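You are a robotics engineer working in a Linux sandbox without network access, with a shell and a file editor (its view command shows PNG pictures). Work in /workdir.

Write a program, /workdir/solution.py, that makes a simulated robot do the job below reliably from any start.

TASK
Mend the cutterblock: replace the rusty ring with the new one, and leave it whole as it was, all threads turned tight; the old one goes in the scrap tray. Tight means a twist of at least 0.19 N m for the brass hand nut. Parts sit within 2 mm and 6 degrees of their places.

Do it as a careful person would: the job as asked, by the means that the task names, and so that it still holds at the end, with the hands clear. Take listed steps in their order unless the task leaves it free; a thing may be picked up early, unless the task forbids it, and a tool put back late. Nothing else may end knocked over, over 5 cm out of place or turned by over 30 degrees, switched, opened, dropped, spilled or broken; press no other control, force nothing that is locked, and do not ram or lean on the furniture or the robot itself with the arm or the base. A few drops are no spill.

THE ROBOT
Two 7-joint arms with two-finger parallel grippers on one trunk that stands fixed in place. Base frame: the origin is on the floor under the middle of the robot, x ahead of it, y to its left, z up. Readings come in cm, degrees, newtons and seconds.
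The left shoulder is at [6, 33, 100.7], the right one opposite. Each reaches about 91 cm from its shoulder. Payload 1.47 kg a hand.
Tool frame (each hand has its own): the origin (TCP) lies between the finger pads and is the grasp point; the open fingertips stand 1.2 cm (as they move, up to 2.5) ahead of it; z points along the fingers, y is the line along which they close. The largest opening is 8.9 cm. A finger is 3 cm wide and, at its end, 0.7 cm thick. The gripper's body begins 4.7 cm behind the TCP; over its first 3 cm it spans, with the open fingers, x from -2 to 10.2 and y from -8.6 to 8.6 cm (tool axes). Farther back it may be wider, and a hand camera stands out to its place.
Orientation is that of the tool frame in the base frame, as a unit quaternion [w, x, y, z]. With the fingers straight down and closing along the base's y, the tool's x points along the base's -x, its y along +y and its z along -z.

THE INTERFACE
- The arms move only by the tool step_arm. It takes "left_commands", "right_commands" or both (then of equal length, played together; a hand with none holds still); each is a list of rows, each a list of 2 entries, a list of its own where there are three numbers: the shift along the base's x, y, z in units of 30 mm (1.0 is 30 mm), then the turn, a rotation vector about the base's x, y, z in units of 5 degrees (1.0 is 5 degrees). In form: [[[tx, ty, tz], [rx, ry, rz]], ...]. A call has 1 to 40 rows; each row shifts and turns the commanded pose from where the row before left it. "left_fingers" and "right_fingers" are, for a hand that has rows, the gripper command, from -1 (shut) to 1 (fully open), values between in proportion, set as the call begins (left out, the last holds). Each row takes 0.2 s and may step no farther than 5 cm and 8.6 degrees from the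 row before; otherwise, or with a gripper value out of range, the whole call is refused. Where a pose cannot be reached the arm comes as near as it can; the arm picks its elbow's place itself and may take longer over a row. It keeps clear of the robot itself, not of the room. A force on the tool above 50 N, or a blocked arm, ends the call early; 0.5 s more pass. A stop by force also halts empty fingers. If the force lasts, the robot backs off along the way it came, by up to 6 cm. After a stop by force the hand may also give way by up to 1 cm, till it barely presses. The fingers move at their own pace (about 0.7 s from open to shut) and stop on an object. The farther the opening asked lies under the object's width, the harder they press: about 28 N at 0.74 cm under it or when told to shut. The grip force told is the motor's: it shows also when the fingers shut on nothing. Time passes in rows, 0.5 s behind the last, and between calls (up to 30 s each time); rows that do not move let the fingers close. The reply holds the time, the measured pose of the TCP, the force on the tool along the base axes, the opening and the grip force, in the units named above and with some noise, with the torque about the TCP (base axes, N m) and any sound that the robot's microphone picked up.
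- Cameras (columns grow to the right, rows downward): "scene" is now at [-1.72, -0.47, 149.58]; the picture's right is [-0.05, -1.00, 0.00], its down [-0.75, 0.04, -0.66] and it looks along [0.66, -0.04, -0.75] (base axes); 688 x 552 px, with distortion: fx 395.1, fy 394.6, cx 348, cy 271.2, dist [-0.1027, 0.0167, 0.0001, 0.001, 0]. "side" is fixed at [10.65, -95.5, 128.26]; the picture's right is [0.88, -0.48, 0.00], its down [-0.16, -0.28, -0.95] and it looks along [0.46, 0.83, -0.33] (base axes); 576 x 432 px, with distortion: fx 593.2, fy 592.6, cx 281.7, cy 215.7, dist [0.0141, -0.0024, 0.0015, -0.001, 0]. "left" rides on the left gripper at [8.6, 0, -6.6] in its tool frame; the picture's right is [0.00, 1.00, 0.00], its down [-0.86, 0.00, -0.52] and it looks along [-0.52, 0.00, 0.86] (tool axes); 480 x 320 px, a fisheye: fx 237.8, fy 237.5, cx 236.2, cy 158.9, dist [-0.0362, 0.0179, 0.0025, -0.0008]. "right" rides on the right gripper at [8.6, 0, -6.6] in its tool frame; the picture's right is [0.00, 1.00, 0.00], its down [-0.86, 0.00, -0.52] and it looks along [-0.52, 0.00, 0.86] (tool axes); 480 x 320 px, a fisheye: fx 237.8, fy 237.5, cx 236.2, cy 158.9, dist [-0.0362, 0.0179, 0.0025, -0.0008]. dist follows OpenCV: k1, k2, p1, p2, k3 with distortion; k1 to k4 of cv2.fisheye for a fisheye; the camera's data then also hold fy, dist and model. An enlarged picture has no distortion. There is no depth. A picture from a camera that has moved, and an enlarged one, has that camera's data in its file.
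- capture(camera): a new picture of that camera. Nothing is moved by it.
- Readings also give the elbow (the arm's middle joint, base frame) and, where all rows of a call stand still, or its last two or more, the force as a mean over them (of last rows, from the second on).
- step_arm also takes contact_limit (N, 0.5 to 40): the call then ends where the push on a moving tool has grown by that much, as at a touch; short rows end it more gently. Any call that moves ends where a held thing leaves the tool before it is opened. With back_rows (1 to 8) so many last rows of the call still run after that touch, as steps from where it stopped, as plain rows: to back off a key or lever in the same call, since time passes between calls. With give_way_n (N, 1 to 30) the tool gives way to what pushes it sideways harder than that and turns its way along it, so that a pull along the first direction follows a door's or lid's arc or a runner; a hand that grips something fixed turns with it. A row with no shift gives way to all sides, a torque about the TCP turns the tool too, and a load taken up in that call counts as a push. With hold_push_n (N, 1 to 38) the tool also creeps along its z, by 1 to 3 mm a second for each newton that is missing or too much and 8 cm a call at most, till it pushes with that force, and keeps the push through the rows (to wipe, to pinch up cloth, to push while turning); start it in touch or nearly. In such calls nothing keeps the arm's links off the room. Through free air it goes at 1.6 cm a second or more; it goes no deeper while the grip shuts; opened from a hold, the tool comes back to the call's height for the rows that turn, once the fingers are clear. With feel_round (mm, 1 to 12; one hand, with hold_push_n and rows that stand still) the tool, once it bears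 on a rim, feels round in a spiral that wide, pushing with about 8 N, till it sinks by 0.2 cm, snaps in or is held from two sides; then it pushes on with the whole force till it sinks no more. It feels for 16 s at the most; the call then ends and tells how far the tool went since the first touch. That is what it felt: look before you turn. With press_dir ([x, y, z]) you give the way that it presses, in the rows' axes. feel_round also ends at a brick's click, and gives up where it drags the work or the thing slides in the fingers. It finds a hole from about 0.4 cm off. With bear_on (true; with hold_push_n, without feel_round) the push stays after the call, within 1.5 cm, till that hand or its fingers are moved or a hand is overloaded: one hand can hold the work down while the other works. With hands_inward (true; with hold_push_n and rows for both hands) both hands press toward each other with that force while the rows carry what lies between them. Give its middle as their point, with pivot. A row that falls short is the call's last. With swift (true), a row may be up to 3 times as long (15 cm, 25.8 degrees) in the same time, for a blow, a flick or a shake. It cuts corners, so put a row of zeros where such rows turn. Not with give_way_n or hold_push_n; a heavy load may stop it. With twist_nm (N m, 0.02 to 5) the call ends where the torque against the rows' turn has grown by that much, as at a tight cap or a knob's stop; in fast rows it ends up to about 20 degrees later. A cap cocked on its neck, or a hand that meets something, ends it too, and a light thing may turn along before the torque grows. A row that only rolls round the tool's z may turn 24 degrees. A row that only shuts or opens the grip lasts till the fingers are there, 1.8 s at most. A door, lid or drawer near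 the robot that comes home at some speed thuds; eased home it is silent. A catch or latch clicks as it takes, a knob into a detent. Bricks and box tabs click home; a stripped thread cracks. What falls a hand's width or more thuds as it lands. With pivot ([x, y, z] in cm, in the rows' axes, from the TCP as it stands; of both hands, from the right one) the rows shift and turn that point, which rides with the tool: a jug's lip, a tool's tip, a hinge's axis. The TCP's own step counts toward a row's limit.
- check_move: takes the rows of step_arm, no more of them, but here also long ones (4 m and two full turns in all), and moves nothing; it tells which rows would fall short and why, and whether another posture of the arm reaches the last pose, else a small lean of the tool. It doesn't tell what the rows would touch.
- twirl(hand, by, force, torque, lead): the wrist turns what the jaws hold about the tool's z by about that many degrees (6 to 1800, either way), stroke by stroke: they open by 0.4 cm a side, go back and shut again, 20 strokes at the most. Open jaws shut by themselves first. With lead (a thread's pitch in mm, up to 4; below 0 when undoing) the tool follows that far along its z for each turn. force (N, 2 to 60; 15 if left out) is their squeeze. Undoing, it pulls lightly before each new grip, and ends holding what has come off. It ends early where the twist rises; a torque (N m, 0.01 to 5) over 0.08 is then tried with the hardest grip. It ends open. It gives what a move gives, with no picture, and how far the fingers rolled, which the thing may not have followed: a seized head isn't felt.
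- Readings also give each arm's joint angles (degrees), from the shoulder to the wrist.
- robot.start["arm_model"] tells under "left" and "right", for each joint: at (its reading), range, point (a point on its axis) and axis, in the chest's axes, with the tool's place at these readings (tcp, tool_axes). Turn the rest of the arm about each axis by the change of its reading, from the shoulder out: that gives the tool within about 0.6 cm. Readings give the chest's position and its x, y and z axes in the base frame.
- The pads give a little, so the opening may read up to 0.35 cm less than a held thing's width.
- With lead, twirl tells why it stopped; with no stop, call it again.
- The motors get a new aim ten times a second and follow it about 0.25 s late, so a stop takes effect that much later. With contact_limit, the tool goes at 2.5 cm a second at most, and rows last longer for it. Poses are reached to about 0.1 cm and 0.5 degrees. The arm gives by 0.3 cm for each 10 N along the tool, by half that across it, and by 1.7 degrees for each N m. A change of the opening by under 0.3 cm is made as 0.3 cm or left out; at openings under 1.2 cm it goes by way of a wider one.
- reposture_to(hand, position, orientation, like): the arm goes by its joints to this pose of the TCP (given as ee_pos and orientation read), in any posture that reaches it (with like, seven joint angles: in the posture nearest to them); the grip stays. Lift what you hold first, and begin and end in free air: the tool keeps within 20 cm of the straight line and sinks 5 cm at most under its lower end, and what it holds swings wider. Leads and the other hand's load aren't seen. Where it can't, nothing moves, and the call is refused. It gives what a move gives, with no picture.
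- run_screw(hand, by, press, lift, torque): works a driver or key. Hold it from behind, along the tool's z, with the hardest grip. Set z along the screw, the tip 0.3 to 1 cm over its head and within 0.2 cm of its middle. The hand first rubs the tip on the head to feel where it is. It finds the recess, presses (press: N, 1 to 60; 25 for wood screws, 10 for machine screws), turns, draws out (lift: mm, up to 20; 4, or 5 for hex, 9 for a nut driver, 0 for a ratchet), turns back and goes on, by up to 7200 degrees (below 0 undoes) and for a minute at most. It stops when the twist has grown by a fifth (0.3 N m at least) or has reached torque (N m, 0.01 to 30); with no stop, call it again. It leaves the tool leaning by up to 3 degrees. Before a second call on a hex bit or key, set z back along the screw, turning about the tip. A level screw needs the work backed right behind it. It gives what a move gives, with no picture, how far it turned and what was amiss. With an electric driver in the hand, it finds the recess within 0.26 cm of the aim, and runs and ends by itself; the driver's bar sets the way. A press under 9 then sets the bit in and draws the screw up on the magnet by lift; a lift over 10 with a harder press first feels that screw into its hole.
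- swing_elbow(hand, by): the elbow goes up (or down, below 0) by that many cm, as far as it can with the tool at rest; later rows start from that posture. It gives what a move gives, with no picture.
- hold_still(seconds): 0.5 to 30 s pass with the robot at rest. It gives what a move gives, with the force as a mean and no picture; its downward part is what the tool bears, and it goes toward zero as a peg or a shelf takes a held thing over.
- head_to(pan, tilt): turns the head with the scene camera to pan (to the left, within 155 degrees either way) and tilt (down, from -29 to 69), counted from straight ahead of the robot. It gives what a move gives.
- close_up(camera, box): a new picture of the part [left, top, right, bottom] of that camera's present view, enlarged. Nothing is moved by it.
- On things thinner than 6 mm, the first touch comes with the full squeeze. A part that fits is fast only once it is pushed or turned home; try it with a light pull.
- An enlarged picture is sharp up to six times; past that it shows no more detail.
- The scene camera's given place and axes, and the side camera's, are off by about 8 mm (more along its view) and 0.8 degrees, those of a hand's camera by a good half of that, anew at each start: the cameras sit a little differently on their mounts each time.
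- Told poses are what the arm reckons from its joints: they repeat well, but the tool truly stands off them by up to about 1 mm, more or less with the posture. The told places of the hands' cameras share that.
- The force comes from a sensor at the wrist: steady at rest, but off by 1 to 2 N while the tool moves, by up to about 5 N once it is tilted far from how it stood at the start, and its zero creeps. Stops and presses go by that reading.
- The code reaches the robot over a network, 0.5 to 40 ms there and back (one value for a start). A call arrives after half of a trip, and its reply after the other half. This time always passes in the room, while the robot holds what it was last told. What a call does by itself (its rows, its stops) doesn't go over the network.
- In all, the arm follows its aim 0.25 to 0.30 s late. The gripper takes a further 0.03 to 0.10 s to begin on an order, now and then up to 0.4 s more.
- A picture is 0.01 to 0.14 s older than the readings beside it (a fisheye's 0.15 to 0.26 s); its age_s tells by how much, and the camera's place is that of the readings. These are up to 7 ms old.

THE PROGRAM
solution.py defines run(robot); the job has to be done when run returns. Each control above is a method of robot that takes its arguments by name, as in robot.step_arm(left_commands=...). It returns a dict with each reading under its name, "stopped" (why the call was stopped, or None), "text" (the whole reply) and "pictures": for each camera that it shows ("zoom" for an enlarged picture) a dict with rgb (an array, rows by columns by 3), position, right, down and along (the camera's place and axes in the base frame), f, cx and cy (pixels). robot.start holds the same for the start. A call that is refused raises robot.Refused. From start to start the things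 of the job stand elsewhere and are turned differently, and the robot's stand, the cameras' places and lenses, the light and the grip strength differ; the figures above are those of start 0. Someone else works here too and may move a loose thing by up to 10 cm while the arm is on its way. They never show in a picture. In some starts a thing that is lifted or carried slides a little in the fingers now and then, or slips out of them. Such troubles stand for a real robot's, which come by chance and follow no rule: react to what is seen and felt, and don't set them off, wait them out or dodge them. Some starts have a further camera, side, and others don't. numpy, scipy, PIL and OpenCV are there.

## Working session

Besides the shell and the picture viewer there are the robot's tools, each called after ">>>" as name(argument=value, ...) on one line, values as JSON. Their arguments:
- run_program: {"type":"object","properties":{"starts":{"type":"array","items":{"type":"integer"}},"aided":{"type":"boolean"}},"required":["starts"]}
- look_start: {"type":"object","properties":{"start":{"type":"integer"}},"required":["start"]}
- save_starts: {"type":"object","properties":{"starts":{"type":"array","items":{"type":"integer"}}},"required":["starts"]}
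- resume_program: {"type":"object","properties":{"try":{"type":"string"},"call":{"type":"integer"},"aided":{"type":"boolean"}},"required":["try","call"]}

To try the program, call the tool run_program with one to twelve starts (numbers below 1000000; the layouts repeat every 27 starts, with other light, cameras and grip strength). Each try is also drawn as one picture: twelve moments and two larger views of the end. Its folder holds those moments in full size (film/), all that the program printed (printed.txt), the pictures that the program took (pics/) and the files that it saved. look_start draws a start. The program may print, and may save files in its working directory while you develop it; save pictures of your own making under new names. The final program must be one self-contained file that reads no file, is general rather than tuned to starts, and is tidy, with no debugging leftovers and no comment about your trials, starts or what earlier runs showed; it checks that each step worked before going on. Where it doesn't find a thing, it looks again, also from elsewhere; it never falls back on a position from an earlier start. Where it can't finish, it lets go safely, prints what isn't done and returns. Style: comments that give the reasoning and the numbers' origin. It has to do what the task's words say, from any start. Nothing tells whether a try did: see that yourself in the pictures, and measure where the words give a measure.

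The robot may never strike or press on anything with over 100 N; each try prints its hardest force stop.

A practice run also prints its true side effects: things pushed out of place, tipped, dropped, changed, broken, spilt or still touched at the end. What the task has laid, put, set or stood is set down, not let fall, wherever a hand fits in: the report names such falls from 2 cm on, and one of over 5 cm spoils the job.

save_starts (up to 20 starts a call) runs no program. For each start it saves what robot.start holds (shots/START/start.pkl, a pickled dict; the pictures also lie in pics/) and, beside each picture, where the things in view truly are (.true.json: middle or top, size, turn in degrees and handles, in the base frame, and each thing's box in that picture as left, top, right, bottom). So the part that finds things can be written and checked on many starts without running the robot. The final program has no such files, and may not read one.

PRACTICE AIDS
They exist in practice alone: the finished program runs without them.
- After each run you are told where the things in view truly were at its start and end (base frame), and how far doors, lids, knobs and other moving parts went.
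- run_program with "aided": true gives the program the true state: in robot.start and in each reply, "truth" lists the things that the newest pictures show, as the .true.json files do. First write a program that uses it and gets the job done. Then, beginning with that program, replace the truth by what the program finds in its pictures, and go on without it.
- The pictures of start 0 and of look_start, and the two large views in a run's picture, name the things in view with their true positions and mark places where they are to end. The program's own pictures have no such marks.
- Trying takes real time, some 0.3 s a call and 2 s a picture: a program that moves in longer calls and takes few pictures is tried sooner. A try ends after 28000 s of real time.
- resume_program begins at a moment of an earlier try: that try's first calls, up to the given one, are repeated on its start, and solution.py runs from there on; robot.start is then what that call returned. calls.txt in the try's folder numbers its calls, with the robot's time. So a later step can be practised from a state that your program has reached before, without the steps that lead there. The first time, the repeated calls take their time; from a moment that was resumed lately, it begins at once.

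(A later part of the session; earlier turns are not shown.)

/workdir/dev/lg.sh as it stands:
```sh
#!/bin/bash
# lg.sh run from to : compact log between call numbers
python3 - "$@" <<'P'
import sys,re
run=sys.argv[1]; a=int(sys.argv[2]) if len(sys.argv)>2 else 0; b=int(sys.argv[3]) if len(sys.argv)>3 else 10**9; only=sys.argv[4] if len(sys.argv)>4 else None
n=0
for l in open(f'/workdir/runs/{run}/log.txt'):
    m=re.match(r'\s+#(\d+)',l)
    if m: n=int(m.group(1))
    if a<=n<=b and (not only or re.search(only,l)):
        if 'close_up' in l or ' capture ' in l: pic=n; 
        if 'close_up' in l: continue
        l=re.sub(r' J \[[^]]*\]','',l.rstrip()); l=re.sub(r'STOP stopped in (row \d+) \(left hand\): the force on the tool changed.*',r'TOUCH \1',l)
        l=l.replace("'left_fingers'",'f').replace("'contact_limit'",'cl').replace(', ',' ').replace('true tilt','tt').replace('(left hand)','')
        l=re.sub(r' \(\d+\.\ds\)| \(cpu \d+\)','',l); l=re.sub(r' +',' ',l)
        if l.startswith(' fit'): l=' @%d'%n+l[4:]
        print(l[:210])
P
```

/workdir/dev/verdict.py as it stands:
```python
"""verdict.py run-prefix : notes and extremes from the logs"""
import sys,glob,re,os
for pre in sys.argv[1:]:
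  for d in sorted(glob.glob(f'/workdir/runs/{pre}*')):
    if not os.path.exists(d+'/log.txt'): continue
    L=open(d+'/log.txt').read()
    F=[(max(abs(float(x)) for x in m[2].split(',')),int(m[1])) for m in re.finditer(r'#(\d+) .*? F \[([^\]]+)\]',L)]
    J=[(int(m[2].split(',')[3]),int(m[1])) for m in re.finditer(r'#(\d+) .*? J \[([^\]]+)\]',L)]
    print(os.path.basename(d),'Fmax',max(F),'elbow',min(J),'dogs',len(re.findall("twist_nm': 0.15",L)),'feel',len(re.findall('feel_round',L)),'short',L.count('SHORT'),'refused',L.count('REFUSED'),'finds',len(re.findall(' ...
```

>>> run_program(starts=[26,30,36,41,43,47,52,54,58,63,71,73], aided=true)

```text
start 26: the program ran to its end; ended at 532 s after 346 calls; force stops 0; side effects: none; picture: runs/028_start26/film.png
truly, at the start (base frame, cm): ring middle [74.5, 22.0, 77.1], turned -70.0 degrees; ring middle [74.5, 22.0, 78.5], turned -50.0 degrees; ring middle [74.5, 22.0, 79.9], turned -30.0 degrees; ring middle [74.5, 22.0, 81.3], turned -10.0 degrees; ring middle [70.4, 5.0, 74.9], turned -15.0 degrees; ring middle [74.5, 22.0, 84.1], turned 30.0 degrees; top collar middle [74.5, 22.0, 85.2], turned 50.0 degrees; guide bearing middle [74.5, 22.0, 86.5], turned -90.0 degrees; brass hand nut middle [74.5, 22.0, 88.1], turned -90.0 degrees; rusty ring middle [74.5, 22.0, 82.7], turned 10.0 degrees; scrap tray top [71.0, -11.7, 74.4], turned -103.0 degrees
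truly, at the end (base frame, cm): ring middle [74.5, 22.0, 77.1], turned -70.0 degrees; ring middle [74.5, 22.0, 78.5], turned -49.0 degrees; ring middle [74.5, 22.0, 79.9], turned -28.0 degrees; ring middle [74.5, 22.0, 81.3], turned -8.0 degrees; ring middle [74.5, 22.0, 82.7], turned 11.0 degrees; ring middle [74.5, 22.0, 84.1], turned 30.0 degrees; top collar middle [74.5, 22.0, 85.2], turned 50.0 degrees; guide bearing middle [74.5, 22.0, 86.5], turned -94.0 degrees; brass hand nut middle [74.5, 22.0, 88.2], turned 48.0 degrees; rusty ring middle [71.0, -11.4, 75.3], turned -15.0 degrees; scrap tray top [71.0, -11.7, 74.4], turned -103.0 degrees; setting stand middle [74.5, 22.0, 81.2], turned -90.0 degrees; grooved post middle [63.5, -50.5, 82.3], turned -90.0 degrees
[346 532s] The cutterblock is mended.
calls 346 robot 532 s real 935 s cpu 48 s

start 30: the program ran to its end; ended at 543 s after 343 calls; force stops 0; side effects: none; picture: runs/028_start30/film.png
truly, at the start (base frame, cm): ring middle [74.5, 27.0, 77.1], turned -70.0 degrees; ring middle [74.5, 27.0, 78.5], turned -50.0 degrees; ring middle [74.5, 27.0, 79.9], turned -30.0 degrees; ring middle [74.5, 27.0, 81.3], turned -10.0 degrees; ring middle [60.5, 10.8, 74.9], turned 100.0 degrees; ring middle [74.5, 27.0, 84.1], turned 30.0 degrees; top collar middle [74.5, 27.0, 85.2], turned 50.0 degrees; guide bearing middle [74.5, 27.0, 86.5], turned -90.0 degrees; brass hand nut middle [74.5, 27.0, 88.1], turned -90.0 degrees; rusty ring middle [74.5, 27.0, 82.7], turned 10.0 degrees; scrap tray top [77.3, -3.0, 74.4], turned -110.0 degrees
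truly, at the end (base frame, cm): ring middle [74.5, 27.0, 77.1], turned -70.0 degrees; ring middle [74.5, 27.0, 78.5], turned -50.0 degrees; ring middle [74.5, 27.0, 79.9], turned -30.0 degrees; ring middle [74.5, 27.0, 81.3], turned -10.0 degrees; ring middle [74.5, 27.0, 82.7], turned 10.0 degrees; ring middle [74.5, 27.0, 84.1], turned 29.0 degrees; top collar middle [74.5, 27.0, 85.2], turned 49.0 degrees; guide bearing middle [74.5, 27.0, 86.5], turned -90.0 degrees; brass hand nut middle [74.5, 27.0, 88.2], turned 132.0 degrees; rusty ring middle [77.0, -3.2, 75.3], turned -7.0 degrees; scrap tray top [77.3, -3.0, 74.4], turned -110.0 degrees; setting stand middle [74.5, 27.0, 81.2], turned -90.0 degrees; grooved post middle [63.5, -45.5, 82.3], turned -90.0 degrees; grooved post middle [63.5, -50.5, 82.3], turned 0.0 degrees
[343 543s] The cutterblock is mended.
calls 343 robot 543 s real 969 s cpu 48 s

start 36: the program ran to its end; ended at 538 s after 344 calls; force stops 0; side effects: none; picture: runs/028_start36/film.png
truly, at the start (base frame, cm): ring middle [69.5, 7.0, 77.1], turned -70.0 degrees; ring middle [69.5, 7.0, 78.5], turned -50.0 degrees; ring middle [69.5, 7.0, 79.9], turned -30.0 degrees; ring middle [69.5, 7.0, 81.3], turned -10.0 degrees; ring middle [62.9, -7.0, 74.9], turned 66.0 degrees; ring middle [69.5, 7.0, 84.1], turned 30.0 degrees; top collar middle [69.5, 7.0, 85.2], turned 50.0 degrees; guide bearing middle [69.5, 7.0, 86.5], turned -90.0 degrees; brass hand nut middle [69.5, 7.0, 88.1], turned -90.0 degrees; rusty ring middle [69.5, 7.0, 82.7], turned 10.0 degrees; scrap tray top [69.8, -22.8, 74.4], turned -65.0 degrees
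truly, at the end (base frame, cm): ring middle [69.5, 7.0, 77.1], turned -71.0 degrees; ring middle [69.5, 7.0, 78.5], turned -51.0 degrees; ring middle [69.5, 7.0, 79.9], turned -32.0 degrees; ring middle [69.5, 7.0, 81.3], turned -13.0 degrees; ring middle [69.5, 7.0, 82.7], turned 8.0 degrees; ring middle [69.5, 7.0, 84.1], turned 29.0 degrees; top collar middle [69.5, 7.0, 85.2], turned 49.0 degrees; guide bearing middle [69.5, 7.0, 86.5], turned -88.0 degrees; brass hand nut middle [69.5, 7.0, 88.2], turned 125.0 degrees; rusty ring middle [69.8, -22.8, 75.3], turned -21.0 degrees; scrap tray top [69.8, -22.8, 74.4], turned -65.0 degrees
[344 538s] The cutterblock is mended.
calls 344 robot 538 s real 954 s cpu 48 s

start 41: the program ran to its end; ended at 592 s after 379 calls; force stops 0; side effects: none; picture: runs/028_start41/film.png
truly, at the start (base frame, cm): ring middle [74.5, 22.0, 77.1], turned -70.0 degrees; ring middle [74.5, 22.0, 78.5], turned -50.0 degrees; ring middle [74.5, 22.0, 79.9], turned -30.0 degrees; ring middle [74.5, 22.0, 81.3], turned -10.0 degrees; ring middle [68.6, 7.6, 74.9], turned 164.0 degrees; ring middle [74.5, 22.0, 84.1], turned 30.0 degrees; top collar middle [74.5, 22.0, 85.2], turned 50.0 degrees; guide bearing middle [74.5, 22.0, 86.5], turned -90.0 degrees; brass hand nut middle [74.5, 22.0, 88.1], turned -90.0 degrees; rusty ring middle [74.5, 22.0, 82.7], turned 10.0 degrees; scrap tray top [74.9, -6.3, 74.4], turned -73.0 degrees
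truly, at the end (base frame, cm): ring middle [74.5, 22.0, 77.1], turned -70.0 degrees; ring middle [74.5, 22.0, 78.5], turned -50.0 degrees; ring middle [74.5, 22.0, 79.9], turned -30.0 degrees; ring middle [74.5, 22.0, 81.3], turned -10.0 degrees; ring middle [74.5, 22.0, 82.7], turned -170.0 degrees; ring middle [74.5, 22.0, 84.1], turned 30.0 degrees; top collar middle [74.5, 22.0, 85.2], turned 49.0 degrees; guide bearing middle [74.5, 22.0, 86.5], turned -94.0 degrees; brass hand nut middle [74.5, 22.0, 88.2], turned -29.0 degrees; rusty ring middle [74.9, -6.4, 75.3], turned -10.0 degrees; scrap tray top [74.9, -6.3, 74.4], turned -73.0 degrees; setting stand middle [74.5, 22.0, 81.2], turned -90.0 degrees; grooved post middle [63.5, -50.5, 82.3], turned -90.0 degrees
[285 440s] Trying again: the nut didn't take the thread
[291 454s] Trying again: the arm fell short
[292 455s] Trying again: there is no clear way for the hand
[293 456s] While backing off, the nut slipped out of the fingers
[294 459s] Trying again: the arm fell short
[379 592s] The cutterblock is mended.
calls 379 robot 592 s real 1099 s cpu 51 s

start 43: the program ran to its end; ended at 576 s after 367 calls; force stops 0; side effects: none; picture: runs/028_start43/film.png
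truly, at the start (base frame, cm): ring middle [69.5, 7.0, 77.1], turned -70.0 degrees; ring middle [69.5, 7.0, 78.5], turned -50.0 degrees; ring middle [69.5, 7.0, 79.9], turned -30.0 degrees; ring middle [69.5, 7.0, 81.3], turned -10.0 degrees; ring middle [75.8, -6.1, 74.9], turned 172.0 degrees; ring middle [69.5, 7.0, 84.1], turned 30.0 degrees; top collar middle [69.5, 7.0, 85.2], turned 50.0 degrees; guide bearing middle [69.5, 7.0, 86.5], turned -90.0 degrees; brass hand nut middle [69.5, 7.0, 88.1], turned -90.0 degrees; rusty ring middle [69.5, 7.0, 82.7], turned 10.0 degrees; scrap tray top [60.5, -12.7, 74.4], turned -165.0 degrees; scrap tray middle [60.5, -12.7, 75.2], turned -165.0 degrees
truly, at the end (base frame, cm): ring middle [69.5, 7.0, 77.1], turned -71.0 degrees; ring middle [69.5, 7.0, 78.5], turned -51.0 degrees; ring middle [69.5, 7.0, 79.9], turned -32.0 degrees; ring middle [69.5, 7.0, 81.3], turned -13.0 degrees; ring middle [69.5, 7.0, 82.7], turned -172.0 degrees; ring middle [69.5, 7.0, 84.1], turned 29.0 degrees; top collar middle [69.5, 7.0, 85.2], turned 50.0 degrees; guide bearing middle [69.5, 7.0, 86.5], turned -88.0 degrees; brass hand nut middle [69.5, 7.0, 88.2], turned 39.0 degrees; rusty ring middle [60.6, -12.5, 75.3], turned -35.0 degrees; scrap tray top [60.5, -12.7, 74.4], turned -165.0 degrees
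[367 576s] The cutterblock is mended.
calls 367 robot 576 s real 1065 s cpu 54 s

start 47: the program ran to its end; ended at 619 s after 395 calls; force stops 0; side effects: none; picture: runs/028_start47/film.png
truly, at the start (base frame, cm): ring middle [69.5, 17.0, 77.1], turned -70.0 degrees; ring middle [69.5, 17.0, 78.5], turned -50.0 degrees; ring middle [69.5, 17.0, 79.9], turned -30.0 degrees; ring middle [69.5, 17.0, 81.3], turned -10.0 degrees; ring middle [75.9, 0.3, 74.9], turned 77.0 degrees; ring middle [69.5, 17.0, 84.1], turned 30.0 degrees; top collar middle [69.5, 17.0, 85.2], turned 50.0 degrees; guide bearing middle [69.5, 17.0, 86.5], turned -90.0 degrees; brass hand nut middle [69.5, 17.0, 88.1], turned -90.0 degrees; rusty ring middle [69.5, 17.0, 82.7], turned 10.0 degrees; scrap tray top [59.6, -10.6, 74.4], turned -77.0 degrees; scrap tray middle [59.6, -10.6, 75.2], turned -77.0 degrees
truly, at the end (base frame, cm): ring middle [69.4, 16.9, 77.1], turned -65.0 degrees; ring middle [69.4, 16.9, 78.5], turned -45.0 degrees; ring middle [69.4, 16.9, 79.9], turned -26.0 degrees; ring middle [69.4, 16.9, 81.3], turned -6.0 degrees; ring middle [69.4, 16.9, 82.7], turned 14.0 degrees; ring middle [69.4, 16.9, 84.1], turned 33.0 degrees; top collar middle [69.4, 16.9, 85.2], turned 53.0 degrees; guide bearing middle [69.4, 16.9, 86.5], turned -82.0 degrees; brass hand nut middle [69.4, 16.9, 88.2], turned 153.0 degrees; rusty ring middle [59.7, -10.3, 75.3], turned -31.0 degrees; scrap tray top [59.6, -10.6, 74.4], turned -77.0 degrees; setting stand middle [69.4, 16.9, 81.2], turned -85.0 degrees; grooved post middle [58.5, -55.5, 82.3], turned -90.0 degrees; grooved post middle [58.5, -60.5, 82.3], turned 0.0 degrees
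[92 144s] Trying again: the nut caught on something
[395 619s] The cutterblock is mended.
calls 395 robot 619 s real 1120 s cpu 56 s

start 52: the program ran to its end; ended at 564 s after 362 calls; force stops 0; side effects: none; picture: runs/028_start52/film.png
truly, at the start (base frame, cm): ring middle [74.5, 22.0, 77.1], turned -70.0 degrees; ring middle [74.5, 22.0, 78.5], turned -50.0 degrees; ring middle [74.5, 22.0, 79.9], turned -30.0 degrees; ring middle [74.5, 22.0, 81.3], turned -10.0 degrees; ring middle [70.7, 6.6, 74.9], turned 125.0 degrees; ring middle [74.5, 22.0, 84.1], turned 30.0 degrees; top collar middle [74.5, 22.0, 85.2], turned 50.0 degrees; guide bearing middle [74.5, 22.0, 86.5], turned -90.0 degrees; brass hand nut middle [74.5, 22.0, 88.1], turned -90.0 degrees; rusty ring middle [74.5, 22.0, 82.7], turned 10.0 degrees; scrap tray top [81.3, -8.2, 74.4], turned -83.0 degrees; scrap tray middle [81.3, -8.2, 75.2], turned -83.0 degrees
truly, at the end (base frame, cm): ring middle [74.5, 22.0, 77.1], turned -70.0 degrees; ring middle [74.5, 22.0, 78.5], turned -50.0 degrees; ring middle [74.5, 22.0, 79.9], turned -30.0 degrees; ring middle [74.5, 22.0, 81.3], turned -10.0 degrees; ring middle [74.5, 22.0, 82.7], turned -170.0 degrees; ring middle [74.5, 22.0, 84.1], turned 30.0 degrees; top collar middle [74.5, 22.0, 85.2], turned 49.0 degrees; guide bearing middle [74.5, 22.0, 86.5], turned -94.0 degrees; brass hand nut middle [74.5, 22.0, 88.2], turned 8.0 degrees; rusty ring middle [81.6, -8.1, 75.3], turned -24.0 degrees; scrap tray top [81.3, -8.2, 74.4], turned -83.0 degrees; setting stand middle [74.5, 22.0, 81.2], turned -90.0 degrees; grooved post middle [63.5, -50.5, 82.3], turned -90.0 degrees
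[362 564s] The cutterblock is mended.
calls 362 robot 564 s real 987 s cpu 54 s

start 54: the program ran to its end; ended at 625 s after 400 calls; force stops 0; side effects: none; picture: runs/028_start54/film.png
truly, at the start (base frame, cm): ring middle [69.5, 17.0, 77.1], turned -70.0 degrees; ring middle [69.5, 17.0, 78.5], turned -50.0 degrees; ring middle [69.5, 17.0, 79.9], turned -30.0 degrees; ring middle [69.5, 17.0, 81.3], turned -10.0 degrees; ring middle [60.5, 2.2, 74.9], turned 75.0 degrees; ring middle [69.5, 17.0, 84.1], turned 30.0 degrees; top collar middle [69.5, 17.0, 85.2], turned 50.0 degrees; guide bearing middle [69.5, 17.0, 86.5], turned -90.0 degrees; brass hand nut middle [69.5, 17.0, 88.1], turned -90.0 degrees; rusty ring middle [69.5, 17.0, 82.7], turned 10.0 degrees; scrap tray top [63.0, -11.3, 74.4], turned -111.0 degrees; scrap tray middle [63.0, -11.3, 75.2], turned -111.0 degrees
truly, at the end (base frame, cm): ring middle [69.5, 17.0, 77.1], turned -70.0 degrees; ring middle [69.5, 17.0, 78.5], turned -51.0 degrees; ring middle [69.5, 17.0, 79.9], turned -32.0 degrees; ring middle [69.5, 17.0, 81.3], turned -12.0 degrees; ring middle [69.5, 17.0, 82.7], turned 9.0 degrees; ring middle [69.5, 17.0, 84.1], turned 29.0 degrees; top collar middle [69.5, 17.0, 85.2], turned 50.0 degrees; guide bearing middle [69.5, 17.0, 86.5], turned -95.0 degrees; brass hand nut middle [69.5, 17.0, 88.2], turned -178.0 degrees; rusty ring middle [63.0, -11.1, 75.3], turned -18.0 degrees; scrap tray top [63.0, -11.3, 74.4], turned -111.0 degrees; setting stand middle [69.5, 17.0, 81.2], turned -90.0 degrees; grooved post middle [58.5, -55.5, 82.3], turned -90.0 degrees; grooved post middle [58.5, -60.5, 82.3], turned 0.0 degrees
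[91 142s] Trying again: the nut slipped out of the fingers
[400 625s] The cutterblock is mended.
calls 400 robot 625 s real 1073 s cpu 62 s

start 58: the program ran to its end; ended at 549 s after 345 calls; force stops 0; side effects: none; picture: runs/028_start58/film.png
truly, at the start (base frame, cm): ring middle [69.5, 17.0, 77.1], turned -70.0 degrees; ring middle [69.5, 17.0, 78.5], turned -50.0 degrees; ring middle [69.5, 17.0, 79.9], turned -30.0 degrees; ring middle [69.5, 17.0, 81.3], turned -10.0 degrees; ring middle [58.2, 5.5, 74.9], turned 14.0 degrees; ring middle [69.5, 17.0, 84.1], turned 30.0 degrees; top collar middle [69.5, 17.0, 85.2], turned 50.0 degrees; guide bearing middle [69.5, 17.0, 86.5], turned -90.0 degrees; brass hand nut middle [69.5, 17.0, 88.1], turned -90.0 degrees; rusty ring middle [69.5, 17.0, 82.7], turned 10.0 degrees; scrap tray top [68.9, -12.8, 74.4], turned -98.0 degrees
truly, at the end (base frame, cm): ring middle [69.5, 17.0, 77.1], turned -70.0 degrees; ring middle [69.5, 17.0, 78.5], turned -50.0 degrees; ring middle [69.5, 17.0, 79.9], turned -30.0 degrees; ring middle [69.5, 17.0, 81.3], turned -10.0 degrees; ring middle [69.5, 17.0, 82.7], turned 10.0 degrees; ring middle [69.5, 17.0, 84.1], turned 30.0 degrees; top collar middle [69.5, 17.0, 85.2], turned 49.0 degrees; guide bearing middle [69.5, 17.0, 86.5], turned -93.0 degrees; brass hand nut middle [69.5, 17.0, 88.2], turned 46.0 degrees; rusty ring middle [68.7, -12.8, 75.3], turned -16.0 degrees; scrap tray top [68.9, -12.8, 74.4], turned -98.0 degrees; setting stand middle [69.5, 17.0, 81.2], turned -90.0 degrees; grooved post middle [58.5, -55.5, 82.3], turned -90.0 degrees; grooved post middle [58.5, -60.5, 82.3], turned 0.0 degrees
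[345 549s] The cutterblock is mended.
calls 345 robot 549 s real 1033 s cpu 48 s

start 63: the program ran to its end; ended at 544 s after 351 calls; force stops 0; side effects: none; picture: runs/028_start63/film.png
truly, at the start (base frame, cm): ring middle [69.5, 7.0, 77.1], turned -70.0 degrees; ring middle [69.5, 7.0, 78.5], turned -50.0 degrees; ring middle [69.5, 7.0, 79.9], turned -30.0 degrees; ring middle [69.5, 7.0, 81.3], turned -10.0 degrees; ring middle [62.9, -7.0, 74.9], turned 66.0 degrees; ring middle [69.5, 7.0, 84.1], turned 30.0 degrees; top collar middle [69.5, 7.0, 85.2], turned 50.0 degrees; guide bearing middle [69.5, 7.0, 86.5], turned -90.0 degrees; brass hand nut middle [69.5, 7.0, 88.1], turned -90.0 degrees; rusty ring middle [69.5, 7.0, 82.7], turned 10.0 degrees; scrap tray top [69.8, -22.8, 74.4], turned -65.0 degrees
truly, at the end (base frame, cm): ring middle [69.5, 7.0, 77.1], turned -70.0 degrees; ring middle [69.5, 7.0, 78.5], turned -50.0 degrees; ring middle [69.5, 7.0, 79.9], turned -30.0 degrees; ring middle [69.5, 7.0, 81.3], turned -10.0 degrees; ring middle [69.5, 7.0, 82.7], turned 10.0 degrees; ring middle [69.5, 7.0, 84.1], turned 30.0 degrees; top collar middle [69.5, 7.0, 85.2], turned 50.0 degrees; guide bearing middle [69.5, 7.0, 86.5], turned -86.0 degrees; brass hand nut middle [69.5, 7.0, 88.2], turned 38.0 degrees; rusty ring middle [70.1, -22.7, 75.3], turned -21.0 degrees; scrap tray top [69.8, -22.8, 74.4], turned -65.0 degrees
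[351 544s] The cutterblock is mended.
calls 351 robot 544 s real 959 s cpu 52 s

start 71: the program ran to its end; ended at 563 s after 354 calls; force stops 0; side effects: none; picture: runs/028_start71/film.png
truly, at the start (base frame, cm): ring middle [74.5, 22.0, 77.1], turned -70.0 degrees; ring middle [74.5, 22.0, 78.5], turned -50.0 degrees; ring middle [74.5, 22.0, 79.9], turned -30.0 degrees; ring middle [74.5, 22.0, 81.3], turned -10.0 degrees; ring middle [61.6, 11.4, 74.9], turned 136.0 degrees; ring middle [74.5, 22.0, 84.1], turned 30.0 degrees; top collar middle [74.5, 22.0, 85.2], turned 50.0 degrees; guide bearing middle [74.5, 22.0, 86.5], turned -90.0 degrees; brass hand nut middle [74.5, 22.0, 88.1], turned -90.0 degrees; rusty ring middle [74.5, 22.0, 82.7], turned 10.0 degrees; scrap tray top [73.2, -3.0, 74.4], turned -78.0 degrees
truly, at the end (base frame, cm): ring middle [74.5, 22.0, 77.1], turned -71.0 degrees; ring middle [74.5, 22.0, 78.5], turned -51.0 degrees; ring middle [74.5, 22.0, 79.9], turned -32.0 degrees; ring middle [74.5, 22.0, 81.3], turned -12.0 degrees; ring middle [74.5, 22.0, 82.7], turned -171.0 degrees; ring middle [74.5, 22.0, 84.1], turned 30.0 degrees; top collar middle [74.5, 22.0, 85.2], turned 50.0 degrees; guide bearing middle [74.5, 22.0, 86.5], turned -94.0 degrees; brass hand nut middle [74.5, 22.0, 88.2], turned 74.0 degrees; rusty ring middle [73.0, -3.1, 75.3], turned -8.0 degrees; scrap tray top [73.2, -3.0, 74.4], turned -78.0 degrees; setting stand middle [74.5, 22.0, 81.2], turned -90.0 degrees; grooved post middle [63.5, -50.5, 82.3], turned -90.0 degrees
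[288 448s] Trying again: the nut didn't take the thread
[354 563s] The cutterblock is mended.
calls 354 robot 563 s real 1083 s cpu 48 s

start 73: the program ran to its end; ended at 533 s after 344 calls; force stops 0; side effects: none; picture: runs/028_start73/film.png
truly, at the start (base frame, cm): ring middle [69.5, 7.0, 77.1], turned -70.0 degrees; ring middle [69.5, 7.0, 78.5], turned -50.0 degrees; ring middle [69.5, 7.0, 79.9], turned -30.0 degrees; ring middle [69.5, 7.0, 81.3], turned -10.0 degrees; ring middle [59.9, -7.8, 74.9], turned -142.0 degrees; ring middle [69.5, 7.0, 84.1], turned 30.0 degrees; top collar middle [69.5, 7.0, 85.2], turned 50.0 degrees; guide bearing middle [69.5, 7.0, 86.5], turned -90.0 degrees; brass hand nut middle [69.5, 7.0, 88.1], turned -90.0 degrees; rusty ring middle [69.5, 7.0, 82.7], turned 10.0 degrees; scrap tray top [68.1, -24.5, 74.4], turned -112.0 degrees
truly, at the end (base frame, cm): ring middle [69.5, 7.0, 77.1], turned -70.0 degrees; ring middle [69.5, 7.0, 78.5], turned -50.0 degrees; ring middle [69.5, 7.0, 79.9], turned -30.0 degrees; ring middle [69.5, 7.0, 81.3], turned -10.0 degrees; ring middle [69.5, 7.0, 82.7], turned -170.0 degrees; ring middle [69.5, 7.0, 84.1], turned 30.0 degrees; top collar middle [69.5, 7.0, 85.2], turned 50.0 degrees; guide bearing middle [69.5, 7.0, 86.5], turned -88.0 degrees; brass hand nut middle [69.5, 7.0, 88.2], turned 128.0 degrees; rusty ring middle [67.7, -23.8, 75.3], turned -37.0 degrees; scrap tray top [68.1, -24.5, 74.4], turned -112.0 degrees
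[344 533s] The cutterblock is mended.
calls 344 robot 533 s real 925 s cpu 49 s
```

```bash
cd /workdir && python3 dev/verdict.py 028; python3 dev/stats.py 028 | grep -v " n=" ; echo; dev/lg.sh 028_start47 72 125
```

```text
028_start26 Fmax (5.0, 322) elbow (31, 89) dogs 1 feel 0 short 0 refused 0 finds 1
028_start30 Fmax (7.8, 327) elbow (40, 181) dogs 0 feel 1 short 0 refused 0 finds 1
028_start36 Fmax (5.0, 225) elbow (43, 182) dogs 1 feel 0 short 0 refused 0 finds 1
028_start41 Fmax (19.3, 291) elbow (23, 293) dogs 0 feel 0 short 0 refused 0 finds 3
028_start43 Fmax (5.8, 351) elbow (42, 193) dogs 2 feel 1 short 0 refused 0 finds 1
028_start47 Fmax (4.4, 72) elbow (38, 217) dogs 0 feel 1 short 0 refused 0 finds 1
028_start52 Fmax (4.8, 324) elbow (35, 14) dogs 0 feel 1 short 0 refused 0 finds 3
028_start54 Fmax (8.0, 384) elbow (57, 394) dogs 2 feel 1 short 0 refused 0 finds 4
028_start58 Fmax (4.8, 266) elbow (44, 182) dogs 0 feel 1 short 0 refused 0 finds 1
028_start63 Fmax (4.4, 295) elbow (42, 183) dogs 0 feel 0 short 0 refused 0 finds 2
028_start71 Fmax (4.7, 331) elbow (26, 17) dogs 2 feel 0 short 0 refused 0 finds 1
028_start73 Fmax (4.4, 315) elbow (42, 17) dogs 0 feel 0 short 0 refused 0 finds 1
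LOW 028_start26 263 measure_base collar q 0.66
LOW 028_start47 248 measure_base ring q 0.67
LOW 028_start47 251 measure_grip ring q 0.67
LOW 028_start47 259 inspect ring q 0.68
LOW 028_start47 294 measure_base ring q 0.68
WRONG 028_start54 96 find_on_spindle nut q 0.50 [ -4.75 -12.48  12.41] tilt 166/180 dy 0.0
LOW 028_start54 266 measure_base collar q 0.62
WRONG 028_start63 170 inspect ring q 0.81 [-0.02  0.03 -0.05] tilt 4/0 dy 0.2

 #72 114s 12 [69.56 16.95 90.96] F [-4.4 1.8 2.2] T [0.06 -0.03 -0.04] w 4.2
 #73 115s 1 {f: 0.24} [69.56 16.95 90.95] F [-0.1 0.1 -0.1] T [0.02 -0.03 0.0] w 5.52
 #74 118s 12 [69.66 16.99 90.89] F [-0.4 0.0 -0.1] T [0.03 -0.06 0.0] w 5.52
 @76 inspect nut q 0.95 [69.59 16.96 89.14] yaw -11.6 tilt 0.2 | err [ 0.09 -0.04 -0.01] yaw 0.4 tt 0 brass hand nut
 #77 120s 2 [69.54 16.93 91.01] F [-0.2 0.2 -0.2] T [-0.03 -0.04 0.0] w 5.52
 #78 122s 1 {f: -1.0} [69.5 16.98 90.98] F [-3.2 1.8 0.9] T [-0.03 0.13 -0.01] w 4.13
 #79 125s 12 [69.51 17.02 91.15] F [-4.1 2.3 2.2] T [0.05 0.0 -0.02] w 4.13
 #80 127s 6 {cl: 6} [69.52 17.01 91.15] F [-1.0 0.9 -1.4] T [0.03 -0.02 0.01] w 4.13 TOUCH row 6
 #81 128s 1 {f: 0.24} [69.56 16.91 91.17] F [0.0 -0.1 -0.1] T [0.01 -0.01 0.01] w 5.47
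 #82 131s 12 [69.59 16.86 91.24] F [0.2 -0.4 -0.2] T [0.05 0.04 0.0] w 5.47
 @84 inspect nut q 0.94 [69.58 16.93 89.31] yaw -91.2 tilt 0.2 | err [ 0.08 -0.07 -0.04] yaw -0.2 tt 0 brass hand nut
 #85 133s 2 [69.59 16.92 91.13] F [-0.1 -0.1 -0.1] T [0.02 -0.01 -0.01] w 5.47
 #86 135s 1 {f: -1.0} [69.57 17.03 91.14] F [-1.3 1.9 0.2] T [0.03 0.01 -0.02] w 4.2
 #87 138s 12 [69.54 16.95 91.29] F [-0.3 0.7 0.1] T [0.08 -0.05 0.01] w 4.2
 #88 140s 6 {cl: 6} [69.62 16.9 91.95] F [-0.5 -0.2 -0.5] T [0.02 -0.06 0.01] w 4.25
 #89 141s 4 {cl: 12} [69.61 16.92 91.87] F [0.3 -0.3 -2.3] T [0.0 0.08 -0.02] w 4.2 TOUCH row 3
 #90 142s 3 {cl: 5.0} [69.6 16.92 91.87] F [-0.5 0.0 1.7] T [-0.02 0.06 -0.01] w 4.2
 #91 143s 1 {f: 0.24} [69.55 16.95 91.69] F [-0.2 -0.1 -0.2] T [0.03 -0.03 0.01] w 5.47
 #92 144s 2 [69.58 17.0 95.28] F [-0.2 -0.1 -0.1] T [0.03 -0.02 -0.01] w 5.47
!!!! Trying again: the nut caught on something
BACK_OFF
 #93 145s 1 {f: 0.52} [69.58 17.0 95.18] F [-0.1 -0.4 0.0] T [0.07 -0.01 -0.01] w 6.79
 #94 146s 1 {cl: 12} [69.58 17.0 95.18] F [0.2 -0.4 0.0] T [0.08 0.03 -0.01] w 6.79
PARK nut
PICK nut
UNSCREW nut
 #96 148s 6 {f: 0.24} [69.58 16.92 95.36] F [-0.1 -0.2 0.1] T [0.04 -0.01 -0.01] w 5.47
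 @98 inspect nut q 0.95 [69.58 16.92 89.44] yaw -170.4 tilt 0.3 | err [ 0.08 -0.08 -0.01] yaw -0.4 tt 0 brass hand nut
 #100 151s 2 [69.53 16.91 94.77] F [-0.1 -0.2 -0.1] T [0.04 -0.01 0.0] w 5.47
 #101 153s 9 {cl: 6} [69.66 16.9 91.2] F [0.0 0.0 0.0] T [0.0 0.01 -0.01] w 5.47
 #102 154s 1 {f: 0.24} [69.67 16.92 91.24] F [-0.4 -0.1 -0.1] T [0.02 -0.04 0.0] w 5.47
 #103 157s 12 [69.67 16.92 91.27] F [0.0 -0.1 0.5] T [0.01 -0.01 -0.01] w 5.47
 @105 inspect nut q 0.91 [69.6 16.97 89.45] yaw -170.2 tilt 0.3 | err [ 0.1 -0.03 -0. ] yaw -0.2 tt 0 brass hand nut
 #106 160s 2 [69.57 16.99 91.23] F [0.0 0.0 -0.2] T [0.0 0.0 -0.01] w 5.47
 #107 161s 1 {f: -1.0} [69.61 17.04 91.24] F [-1.4 1.9 0.2] T [0.03 -0.03 -0.03] w 4.13
 #108 164s 12 [69.53 16.87 91.3] F [-2.5 -0.6 -0.4] T [-0.03 0.03 -0.43] w 4.15
 #109 166s 6 {cl: 6} [69.53 16.87 91.25] F [-1.6 -1.2 0.0] T [0.06 0.04 0.0] w 4.15 TOUCH row 5
 #110 167s 1 {f: 0.24} [69.61 17.0 91.37] F [-0.2 -0.3 -0.3] T [0.05 -0.04 -0.01] w 5.47
 #111 170s 12 [69.62 17.0 91.32] F [-0.2 0.1 -0.2] T [-0.02 -0.03 -0.01] w 5.47
 @113 inspect nut q 0.92 [69.56 16.92 89.43] yaw 133.9 tilt 0.2 | err [ 0.16 0.02 -0.02] yaw -0.1 tt 0 brass hand nut
 #114 172s 2 [69.57 16.98 91.2] F [0.1 -0.5 -0.2] T [0.06 0.02 0.01] w 5.47
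 #115 174s 1 {f: -1.0} [69.56 17.01 91.21] F [-1.3 1.9 0.3] T [0.01 0.01 0.0] w 4.15
 #116 177s 12 [69.52 16.7 91.34] F [-2.1 -1.0 -0.3] T [-0.02 0.03 -0.6] w 4.15
 #117 179s 6 {cl: 6} [69.6 16.93 92.11] F [-0.2 -0.3 -1.8] T [0.04 -0.04 -0.01] w 4.15
 #118 181s 4 {cl: 12} [69.64 16.89 94.03] F [-0.2 -0.2 -1.7] T [0.03 -0.03 -0.01] w 4.15
SET_DOWN
 #120 185s 13 [67.0 35.01 82.94] F [-0.1 -0.5 -1.5] T [0.06 -0.01 0.01] w 4.15
 #122 capture left []
 @124 measure_grip nut q 0.92 [66.9 35.1 81.03] yaw 89.0 tilt 1.1 | err [ 0.1 -0.09 -0.02] yaw 0.0 tt 1 brass hand nut
 #125 191s 14 {cl: 5} [66.94 34.95 77.62] F [0.1 -0.5 -1.5] T [0.08 0.01 0.0] w 4.15
```

```bash
cd /workdir && dev/lg.sh 028_start41 274 325; echo; dev/lg.sh 028_start71 280 300
```

```text
 #275 419s 2 [66.07 37.87 80.38] F [-0.3 0.1 0.0] T [-0.02 -0.04 0.0] w 5.47
 #276 422s 9 {cl: 6} [66.05 37.85 76.88] F [-0.1 -0.1 -0.2] T [0.0 -0.01 0.0] w 5.47
 #277 423s 1 {f: -1.0} [66.05 37.86 76.91] F [0.0 0.1 -0.1] T [-0.03 0.01 0.0] w 4.19
 #278 424s 4 {cl: 12} [66.12 37.86 78.88] F [-0.1 0.3 -1.1] T [-0.05 -0.01 -0.01] w 4.19
LINE_UP nut
 #279 429s 19 [74.47 21.93 92.41] F [-0.1 0.3 -1.2] T [-0.06 -0.01 -0.01] w 4.19
 @281 measure_grip nut q 0.92 [74.41 21.87 90.61] yaw -109.6 tilt 0.5 | err [ 0.01 -0.13 -0.04] yaw 0.4 tt 1 brass hand nut
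 @281 measure_base bearing q 0.97 [74.53 21.85 86.51] yaw -3.7 tilt 0.0 | err [ 0.03 -0.15 0.01] yaw -0.0 tt 0 guide bearing
 #282 432s 2 [74.6 21.83 92.44] F [0.0 0.1 -1.2] T [-0.04 0.01 -0.01] w 4.19
 #283 435s 17 {cl: 5} [74.56 21.92 91.29] F [0.2 0.2 0.3] T [-0.04 -0.01 0.0] w 4.19 TOUCH row 14
 #284 438s 12 {'hold_push_n': 4} [74.59 22.02 91.12] F [-1.2 3.5 1.4] T [0.12 0.02 0.02] w 4.19
 #285 440s 6 {cl: 6} [74.6 22.02 91.13] F [0.1 3.7 -5.8] T [-0.12 -0.15 -0.03] w 4.19
!!!! Trying again: the nut didn't take the thread
BACK_OFF
 #286 442s 3 {cl: 12} [74.57 22.0 91.24] F [-1.0 2.7 0.8] T [0.17 0.01 0.03] w 4.16 TOUCH row 3
START_THREAD nut
LINE_UP nut
 #287 450s 40 [74.55 21.94 91.65] F [0.0 3.0 -13.8] T [0.02 0.01 -0.03] w 4.16
 #288 451s 1 [74.55 21.94 91.65] F [0.3 3.0 -13.6] T [0.02 0.04 -0.01] w 4.16
 @290 measure_grip nut q 0.95 [74.49 21.86 89.45] yaw -83.3 tilt 0.1 | err [-0.01 -0.14 -0. ] yaw -0.3 tt 0 brass hand nut
 @290 measure_base bearing q 0.78 [74.51 21.86 86.51] yaw -3.7 tilt 0.0 | err [ 0.01 -0.14 0.01] yaw -0.0 tt 0 guide bearing
 #291 454s 2 [74.6 21.95 91.75] F [2.4 2.7 -19.3] T [0.02 -0.13 0.03] w 4.13
!!!! Trying again: the arm fell short
BACK_OFF
 #292 455s 3 {cl: 12} [74.62 21.94 91.82] F [3.9 1.9 -19.0] T [0.03 -0.15 0.03] w 4.13
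START_THREAD nut
LINE_UP nut
!!!! Trying again: there is no clear way for the hand
BACK_OFF
 #293 456s 3 {cl: 12} [75.0 21.23 97.4] F [0.3 0.1 0.9] T [-0.03 0.08 0.02] w 0.0 STOP stopped in row 3 : the held thing left the tool; the commanded pose is now the measured one
!!!! While backing off the nut slipped out of the fingers
START_THREAD nut
PICK nut 0 False
FIND nut
 #294 459s 7 {f: 1.0} [74.41 22.1 92.17] F [-0.2 0.3 0.0] T [-0.07 -0.04 -0.02] w 8.9
!!!! Trying again: the arm fell short
BACK_OFF
 #295 460s 1 {cl: 12} [74.41 22.1 92.18] F [-0.1 0.4 -0.2] T [-0.08 -0.03 -0.02] w 8.9
START_THREAD nut
PICK nut 0 False
FIND nut
 #296 461s 6 {f: 1.0} [74.57 21.87 93.04] F [-0.2 0.5 0.1] T [-0.09 -0.03 0.0] w 8.9
 @298 find_on_spindle nut q 0.97 [74.5 21.86 89.45] yaw 3.3 tilt 0.1 | err [ 0. -0.14 -0. ] yaw 0.3 tt 0 brass hand nut
UNSCREW nut
 #300 466s 13 {f: 0.24} [74.45 21.74 94.76] F [-0.2 0.2 -0.1] T [-0.04 -0.02 -0.02] w 5.47
 @302 inspect nut q 0.96 [74.52 21.87 89.47] yaw 3.3 tilt 0.2 | err [ 0.02 -0.13 0.02] yaw 0.3 tt 0 brass hand nut
 #304 469s 2 [74.47 21.64 94.76] F [-0.4 0.3 0.0] T [-0.07 -0.05 -0.02] w 5.47
 #305 471s 9 {cl: 6} [74.43 21.75 91.28] F [-0.1 0.2 0.3] T [-0.05 0.0 -0.03] w 5.47
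 #306 472s 1 {f: 0.24} [74.43 21.78 91.24] F [-0.1 0.3 0.3] T [-0.07 0.0 -0.02] w 5.47
 #307 474s 10 [74.45 21.8 91.17] F [-0.3 0.3 -0.1] T [-0.06 -0.02 -0.01] w 5.47
 @309 inspect nut q 0.94 [74.52 21.87 89.46] yaw 3.1 tilt 0.1 | err [ 0.02 -0.13 0.01] yaw 0.1 tt 0 brass hand nut
 #310 477s 2 [74.5 21.84 91.23] F [-0.3 0.5 0.1] T [-0.09 -0.05 -0.01] w 5.47
 #311 478s 1 {f: -1.0} [74.48 21.95 91.27] F [-5.7 2.6 0.6] T [-0.13 -0.05 -0.01] w 4.19
 #312 481s 12 [74.5 21.98 91.33] F [-1.1 2.8 0.2] T [-0.03 0.04 -0.02] w 4.19
 #313 483s 6 {cl: 6} [74.55 21.81 92.04] F [0.0 0.4 -1.4] T [-0.06 0.0 0.0] w 4.19
 #314 484s 4 {cl: 12} [74.57 21.88 94.07] F [-0.4 0.5 -1.6] T [-0.09 -0.05 -0.02] w 4.19
LINE_UP nut
 #315 486s 6 [74.48 21.83 92.41] F [-0.2 0.6 -1.7] T [-0.11 -0.03 -0.01] w 4.19
 @317 measure_grip nut q 0.90 [74.5 21.66 90.61] yaw -76.7 tilt 0.4 | err [-0. -0.14 -0.04] yaw 0.3 tt 0 brass hand nut
 @317 measure_base bearing q 0.98 [74.52 21.89 86.51] yaw -3.7 tilt 0.0 | err [ 0.02 -0.11 0.01] yaw -0.0 tt 0 guide bearing
 #318 489s 2 [74.48 22.02 92.45] F [-0.3 0.6 -1.2] T [-0.1 -0.04 -0.01] w 4.19
 #319 492s 17 {cl: 5} [74.45 22.01 91.28] F [0.3 0.2 0.6] T [-0.11 0.0 -0.01] w 4.19 TOUCH row 14
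 #320 496s 12 {'hold_push_n': 4} [74.47 21.99 91.09] F [1.5 -1.8 2.0] T [-0.01 0.03 -0.01] w 4.19
 #321 498s 6 {cl: 6} [74.47 21.99 91.09] F [1.0 -0.3 -1.6] T [-0.12 0.0 -0.05] w 4.19 TOUCH row 6
== state 321
TIGHTEN nut
 #322 499s 1 {f: 0.24} [74.46 22.08 91.11] F [-0.1 0.2 0.1] T [-0.05 -0.01 -0.02] w 5.5
 #323 502s 12 [74.48 22.02 91.12] F [0.2 0.2 0.4] T [-0.04 0.02 -0.01] w 5.5
 @325 inspect nut q 0.96 [74.49 21.85 89.3 ] yaw 2.9 tilt 0.1 | err [-0.01 -0.15 -0.05] yaw -0.1 tt 0 brass hand nut

 #280 431s 1 {f: -1.0} [66.55 38.57 76.97] F [-0.3 0.0 2.0] T [-0.03 -0.02 0.01] w 4.18
 #281 433s 4 {cl: 12} [66.53 38.55 78.88] F [0.2 -0.4 -1.7] T [0.05 0.02 0.01] w 4.18
LINE_UP nut
 #282 437s 20 [74.57 22.11 92.48] F [-0.1 -0.2 -1.6] T [0.03 -0.02 0.02] w 4.18
 @284 measure_grip nut q 0.93 [74.64 22.15 90.69] yaw -69.0 tilt 0.1 | err [0.04 0.15 0.04] yaw -0.0 tt 0 brass hand nut
 @284 measure_base bearing q 0.98 [74.51 22.15 86.51] yaw -3.8 tilt 0.0 | err [0.01 0.15 0.01] yaw -0.0 tt 0 guide bearing
 #285 440s 2 [74.43 22.12 92.38] F [0.1 -0.2 -1.5] T [0.04 0.02 0.01] w 4.18
 #286 443s 17 {cl: 5} [74.48 22.14 91.33] F [0.0 0.0 -0.3] T [0.05 0.03 0.03] w 4.18 TOUCH row 12
 #287 446s 12 {'hold_push_n': 4} [74.46 22.02 91.14] F [-1.0 -0.8 2.6] T [0.0 -0.01 0.01] w 4.1
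 #288 448s 6 {cl: 6} [74.46 22.02 91.14] F [2.2 -2.4 -4.6] T [-0.02 -0.12 0.0] w 4.1
!!!! Trying again: the nut didn't take the thread
BACK_OFF
 #289 450s 4 {cl: 12} [74.46 22.01 91.17] F [2.9 -2.0 -0.7] T [0.18 0.11 0.05] w 4.1 TOUCH row 4
START_THREAD nut
LINE_UP nut
 #290 458s 40 [74.37 22.1 92.39] F [0.1 -0.1 -1.3] T [0.02 0.01 0.02] w 4.1
 #291 459s 1 [74.37 22.1 92.36] F [0.1 -0.3 -1.3] T [0.04 0.01 0.02] w 4.1
 @293 measure_grip nut q 0.91 [74.47 22.12 90.41] yaw -65.1 tilt 0.6 | err [ 0.07 0.12 -0.04] yaw -0.1 tt 1 brass hand nut
 @293 measure_base bearing q 0.98 [74.52 22.14 86.51] yaw -3.4 tilt 0.0 | err [0.02 0.14 0.01] yaw 0.0 tt 0 guide bearing
 #294 462s 2 [74.47 22.13 92.6] F [0.2 -0.2 -1.6] T [0.03 0.02 0.01] w 4.1
 #295 465s 17 {cl: 5} [74.48 22.11 91.42] F [-0.6 -0.7 -1.9] T [0.0 0.02 0.01] w 4.1 TOUCH row 11
 #296 468s 12 {'hold_push_n': 4} [74.49 22.03 91.24] F [0.6 -2.1 3.4] T [0.06 0.16 0.05] w 4.1
 #297 470s 6 {cl: 6} [74.5 22.03 91.24] F [-0.1 -1.0 -2.2] T [0.0 0.01 0.02] w 4.1 TOUCH row 6
== state 297
TIGHTEN nut
 #298 471s 1 {f: 0.24} [74.48 22.13 91.29] F [0.1 -0.3 -0.2] T [0.04 0.0 0.02] w 5.44
 #299 475s 12 [74.5 22.14 91.37] F [0.4 -0.1 0.4] T [0.02 0.06 0.02] w 5.44
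```

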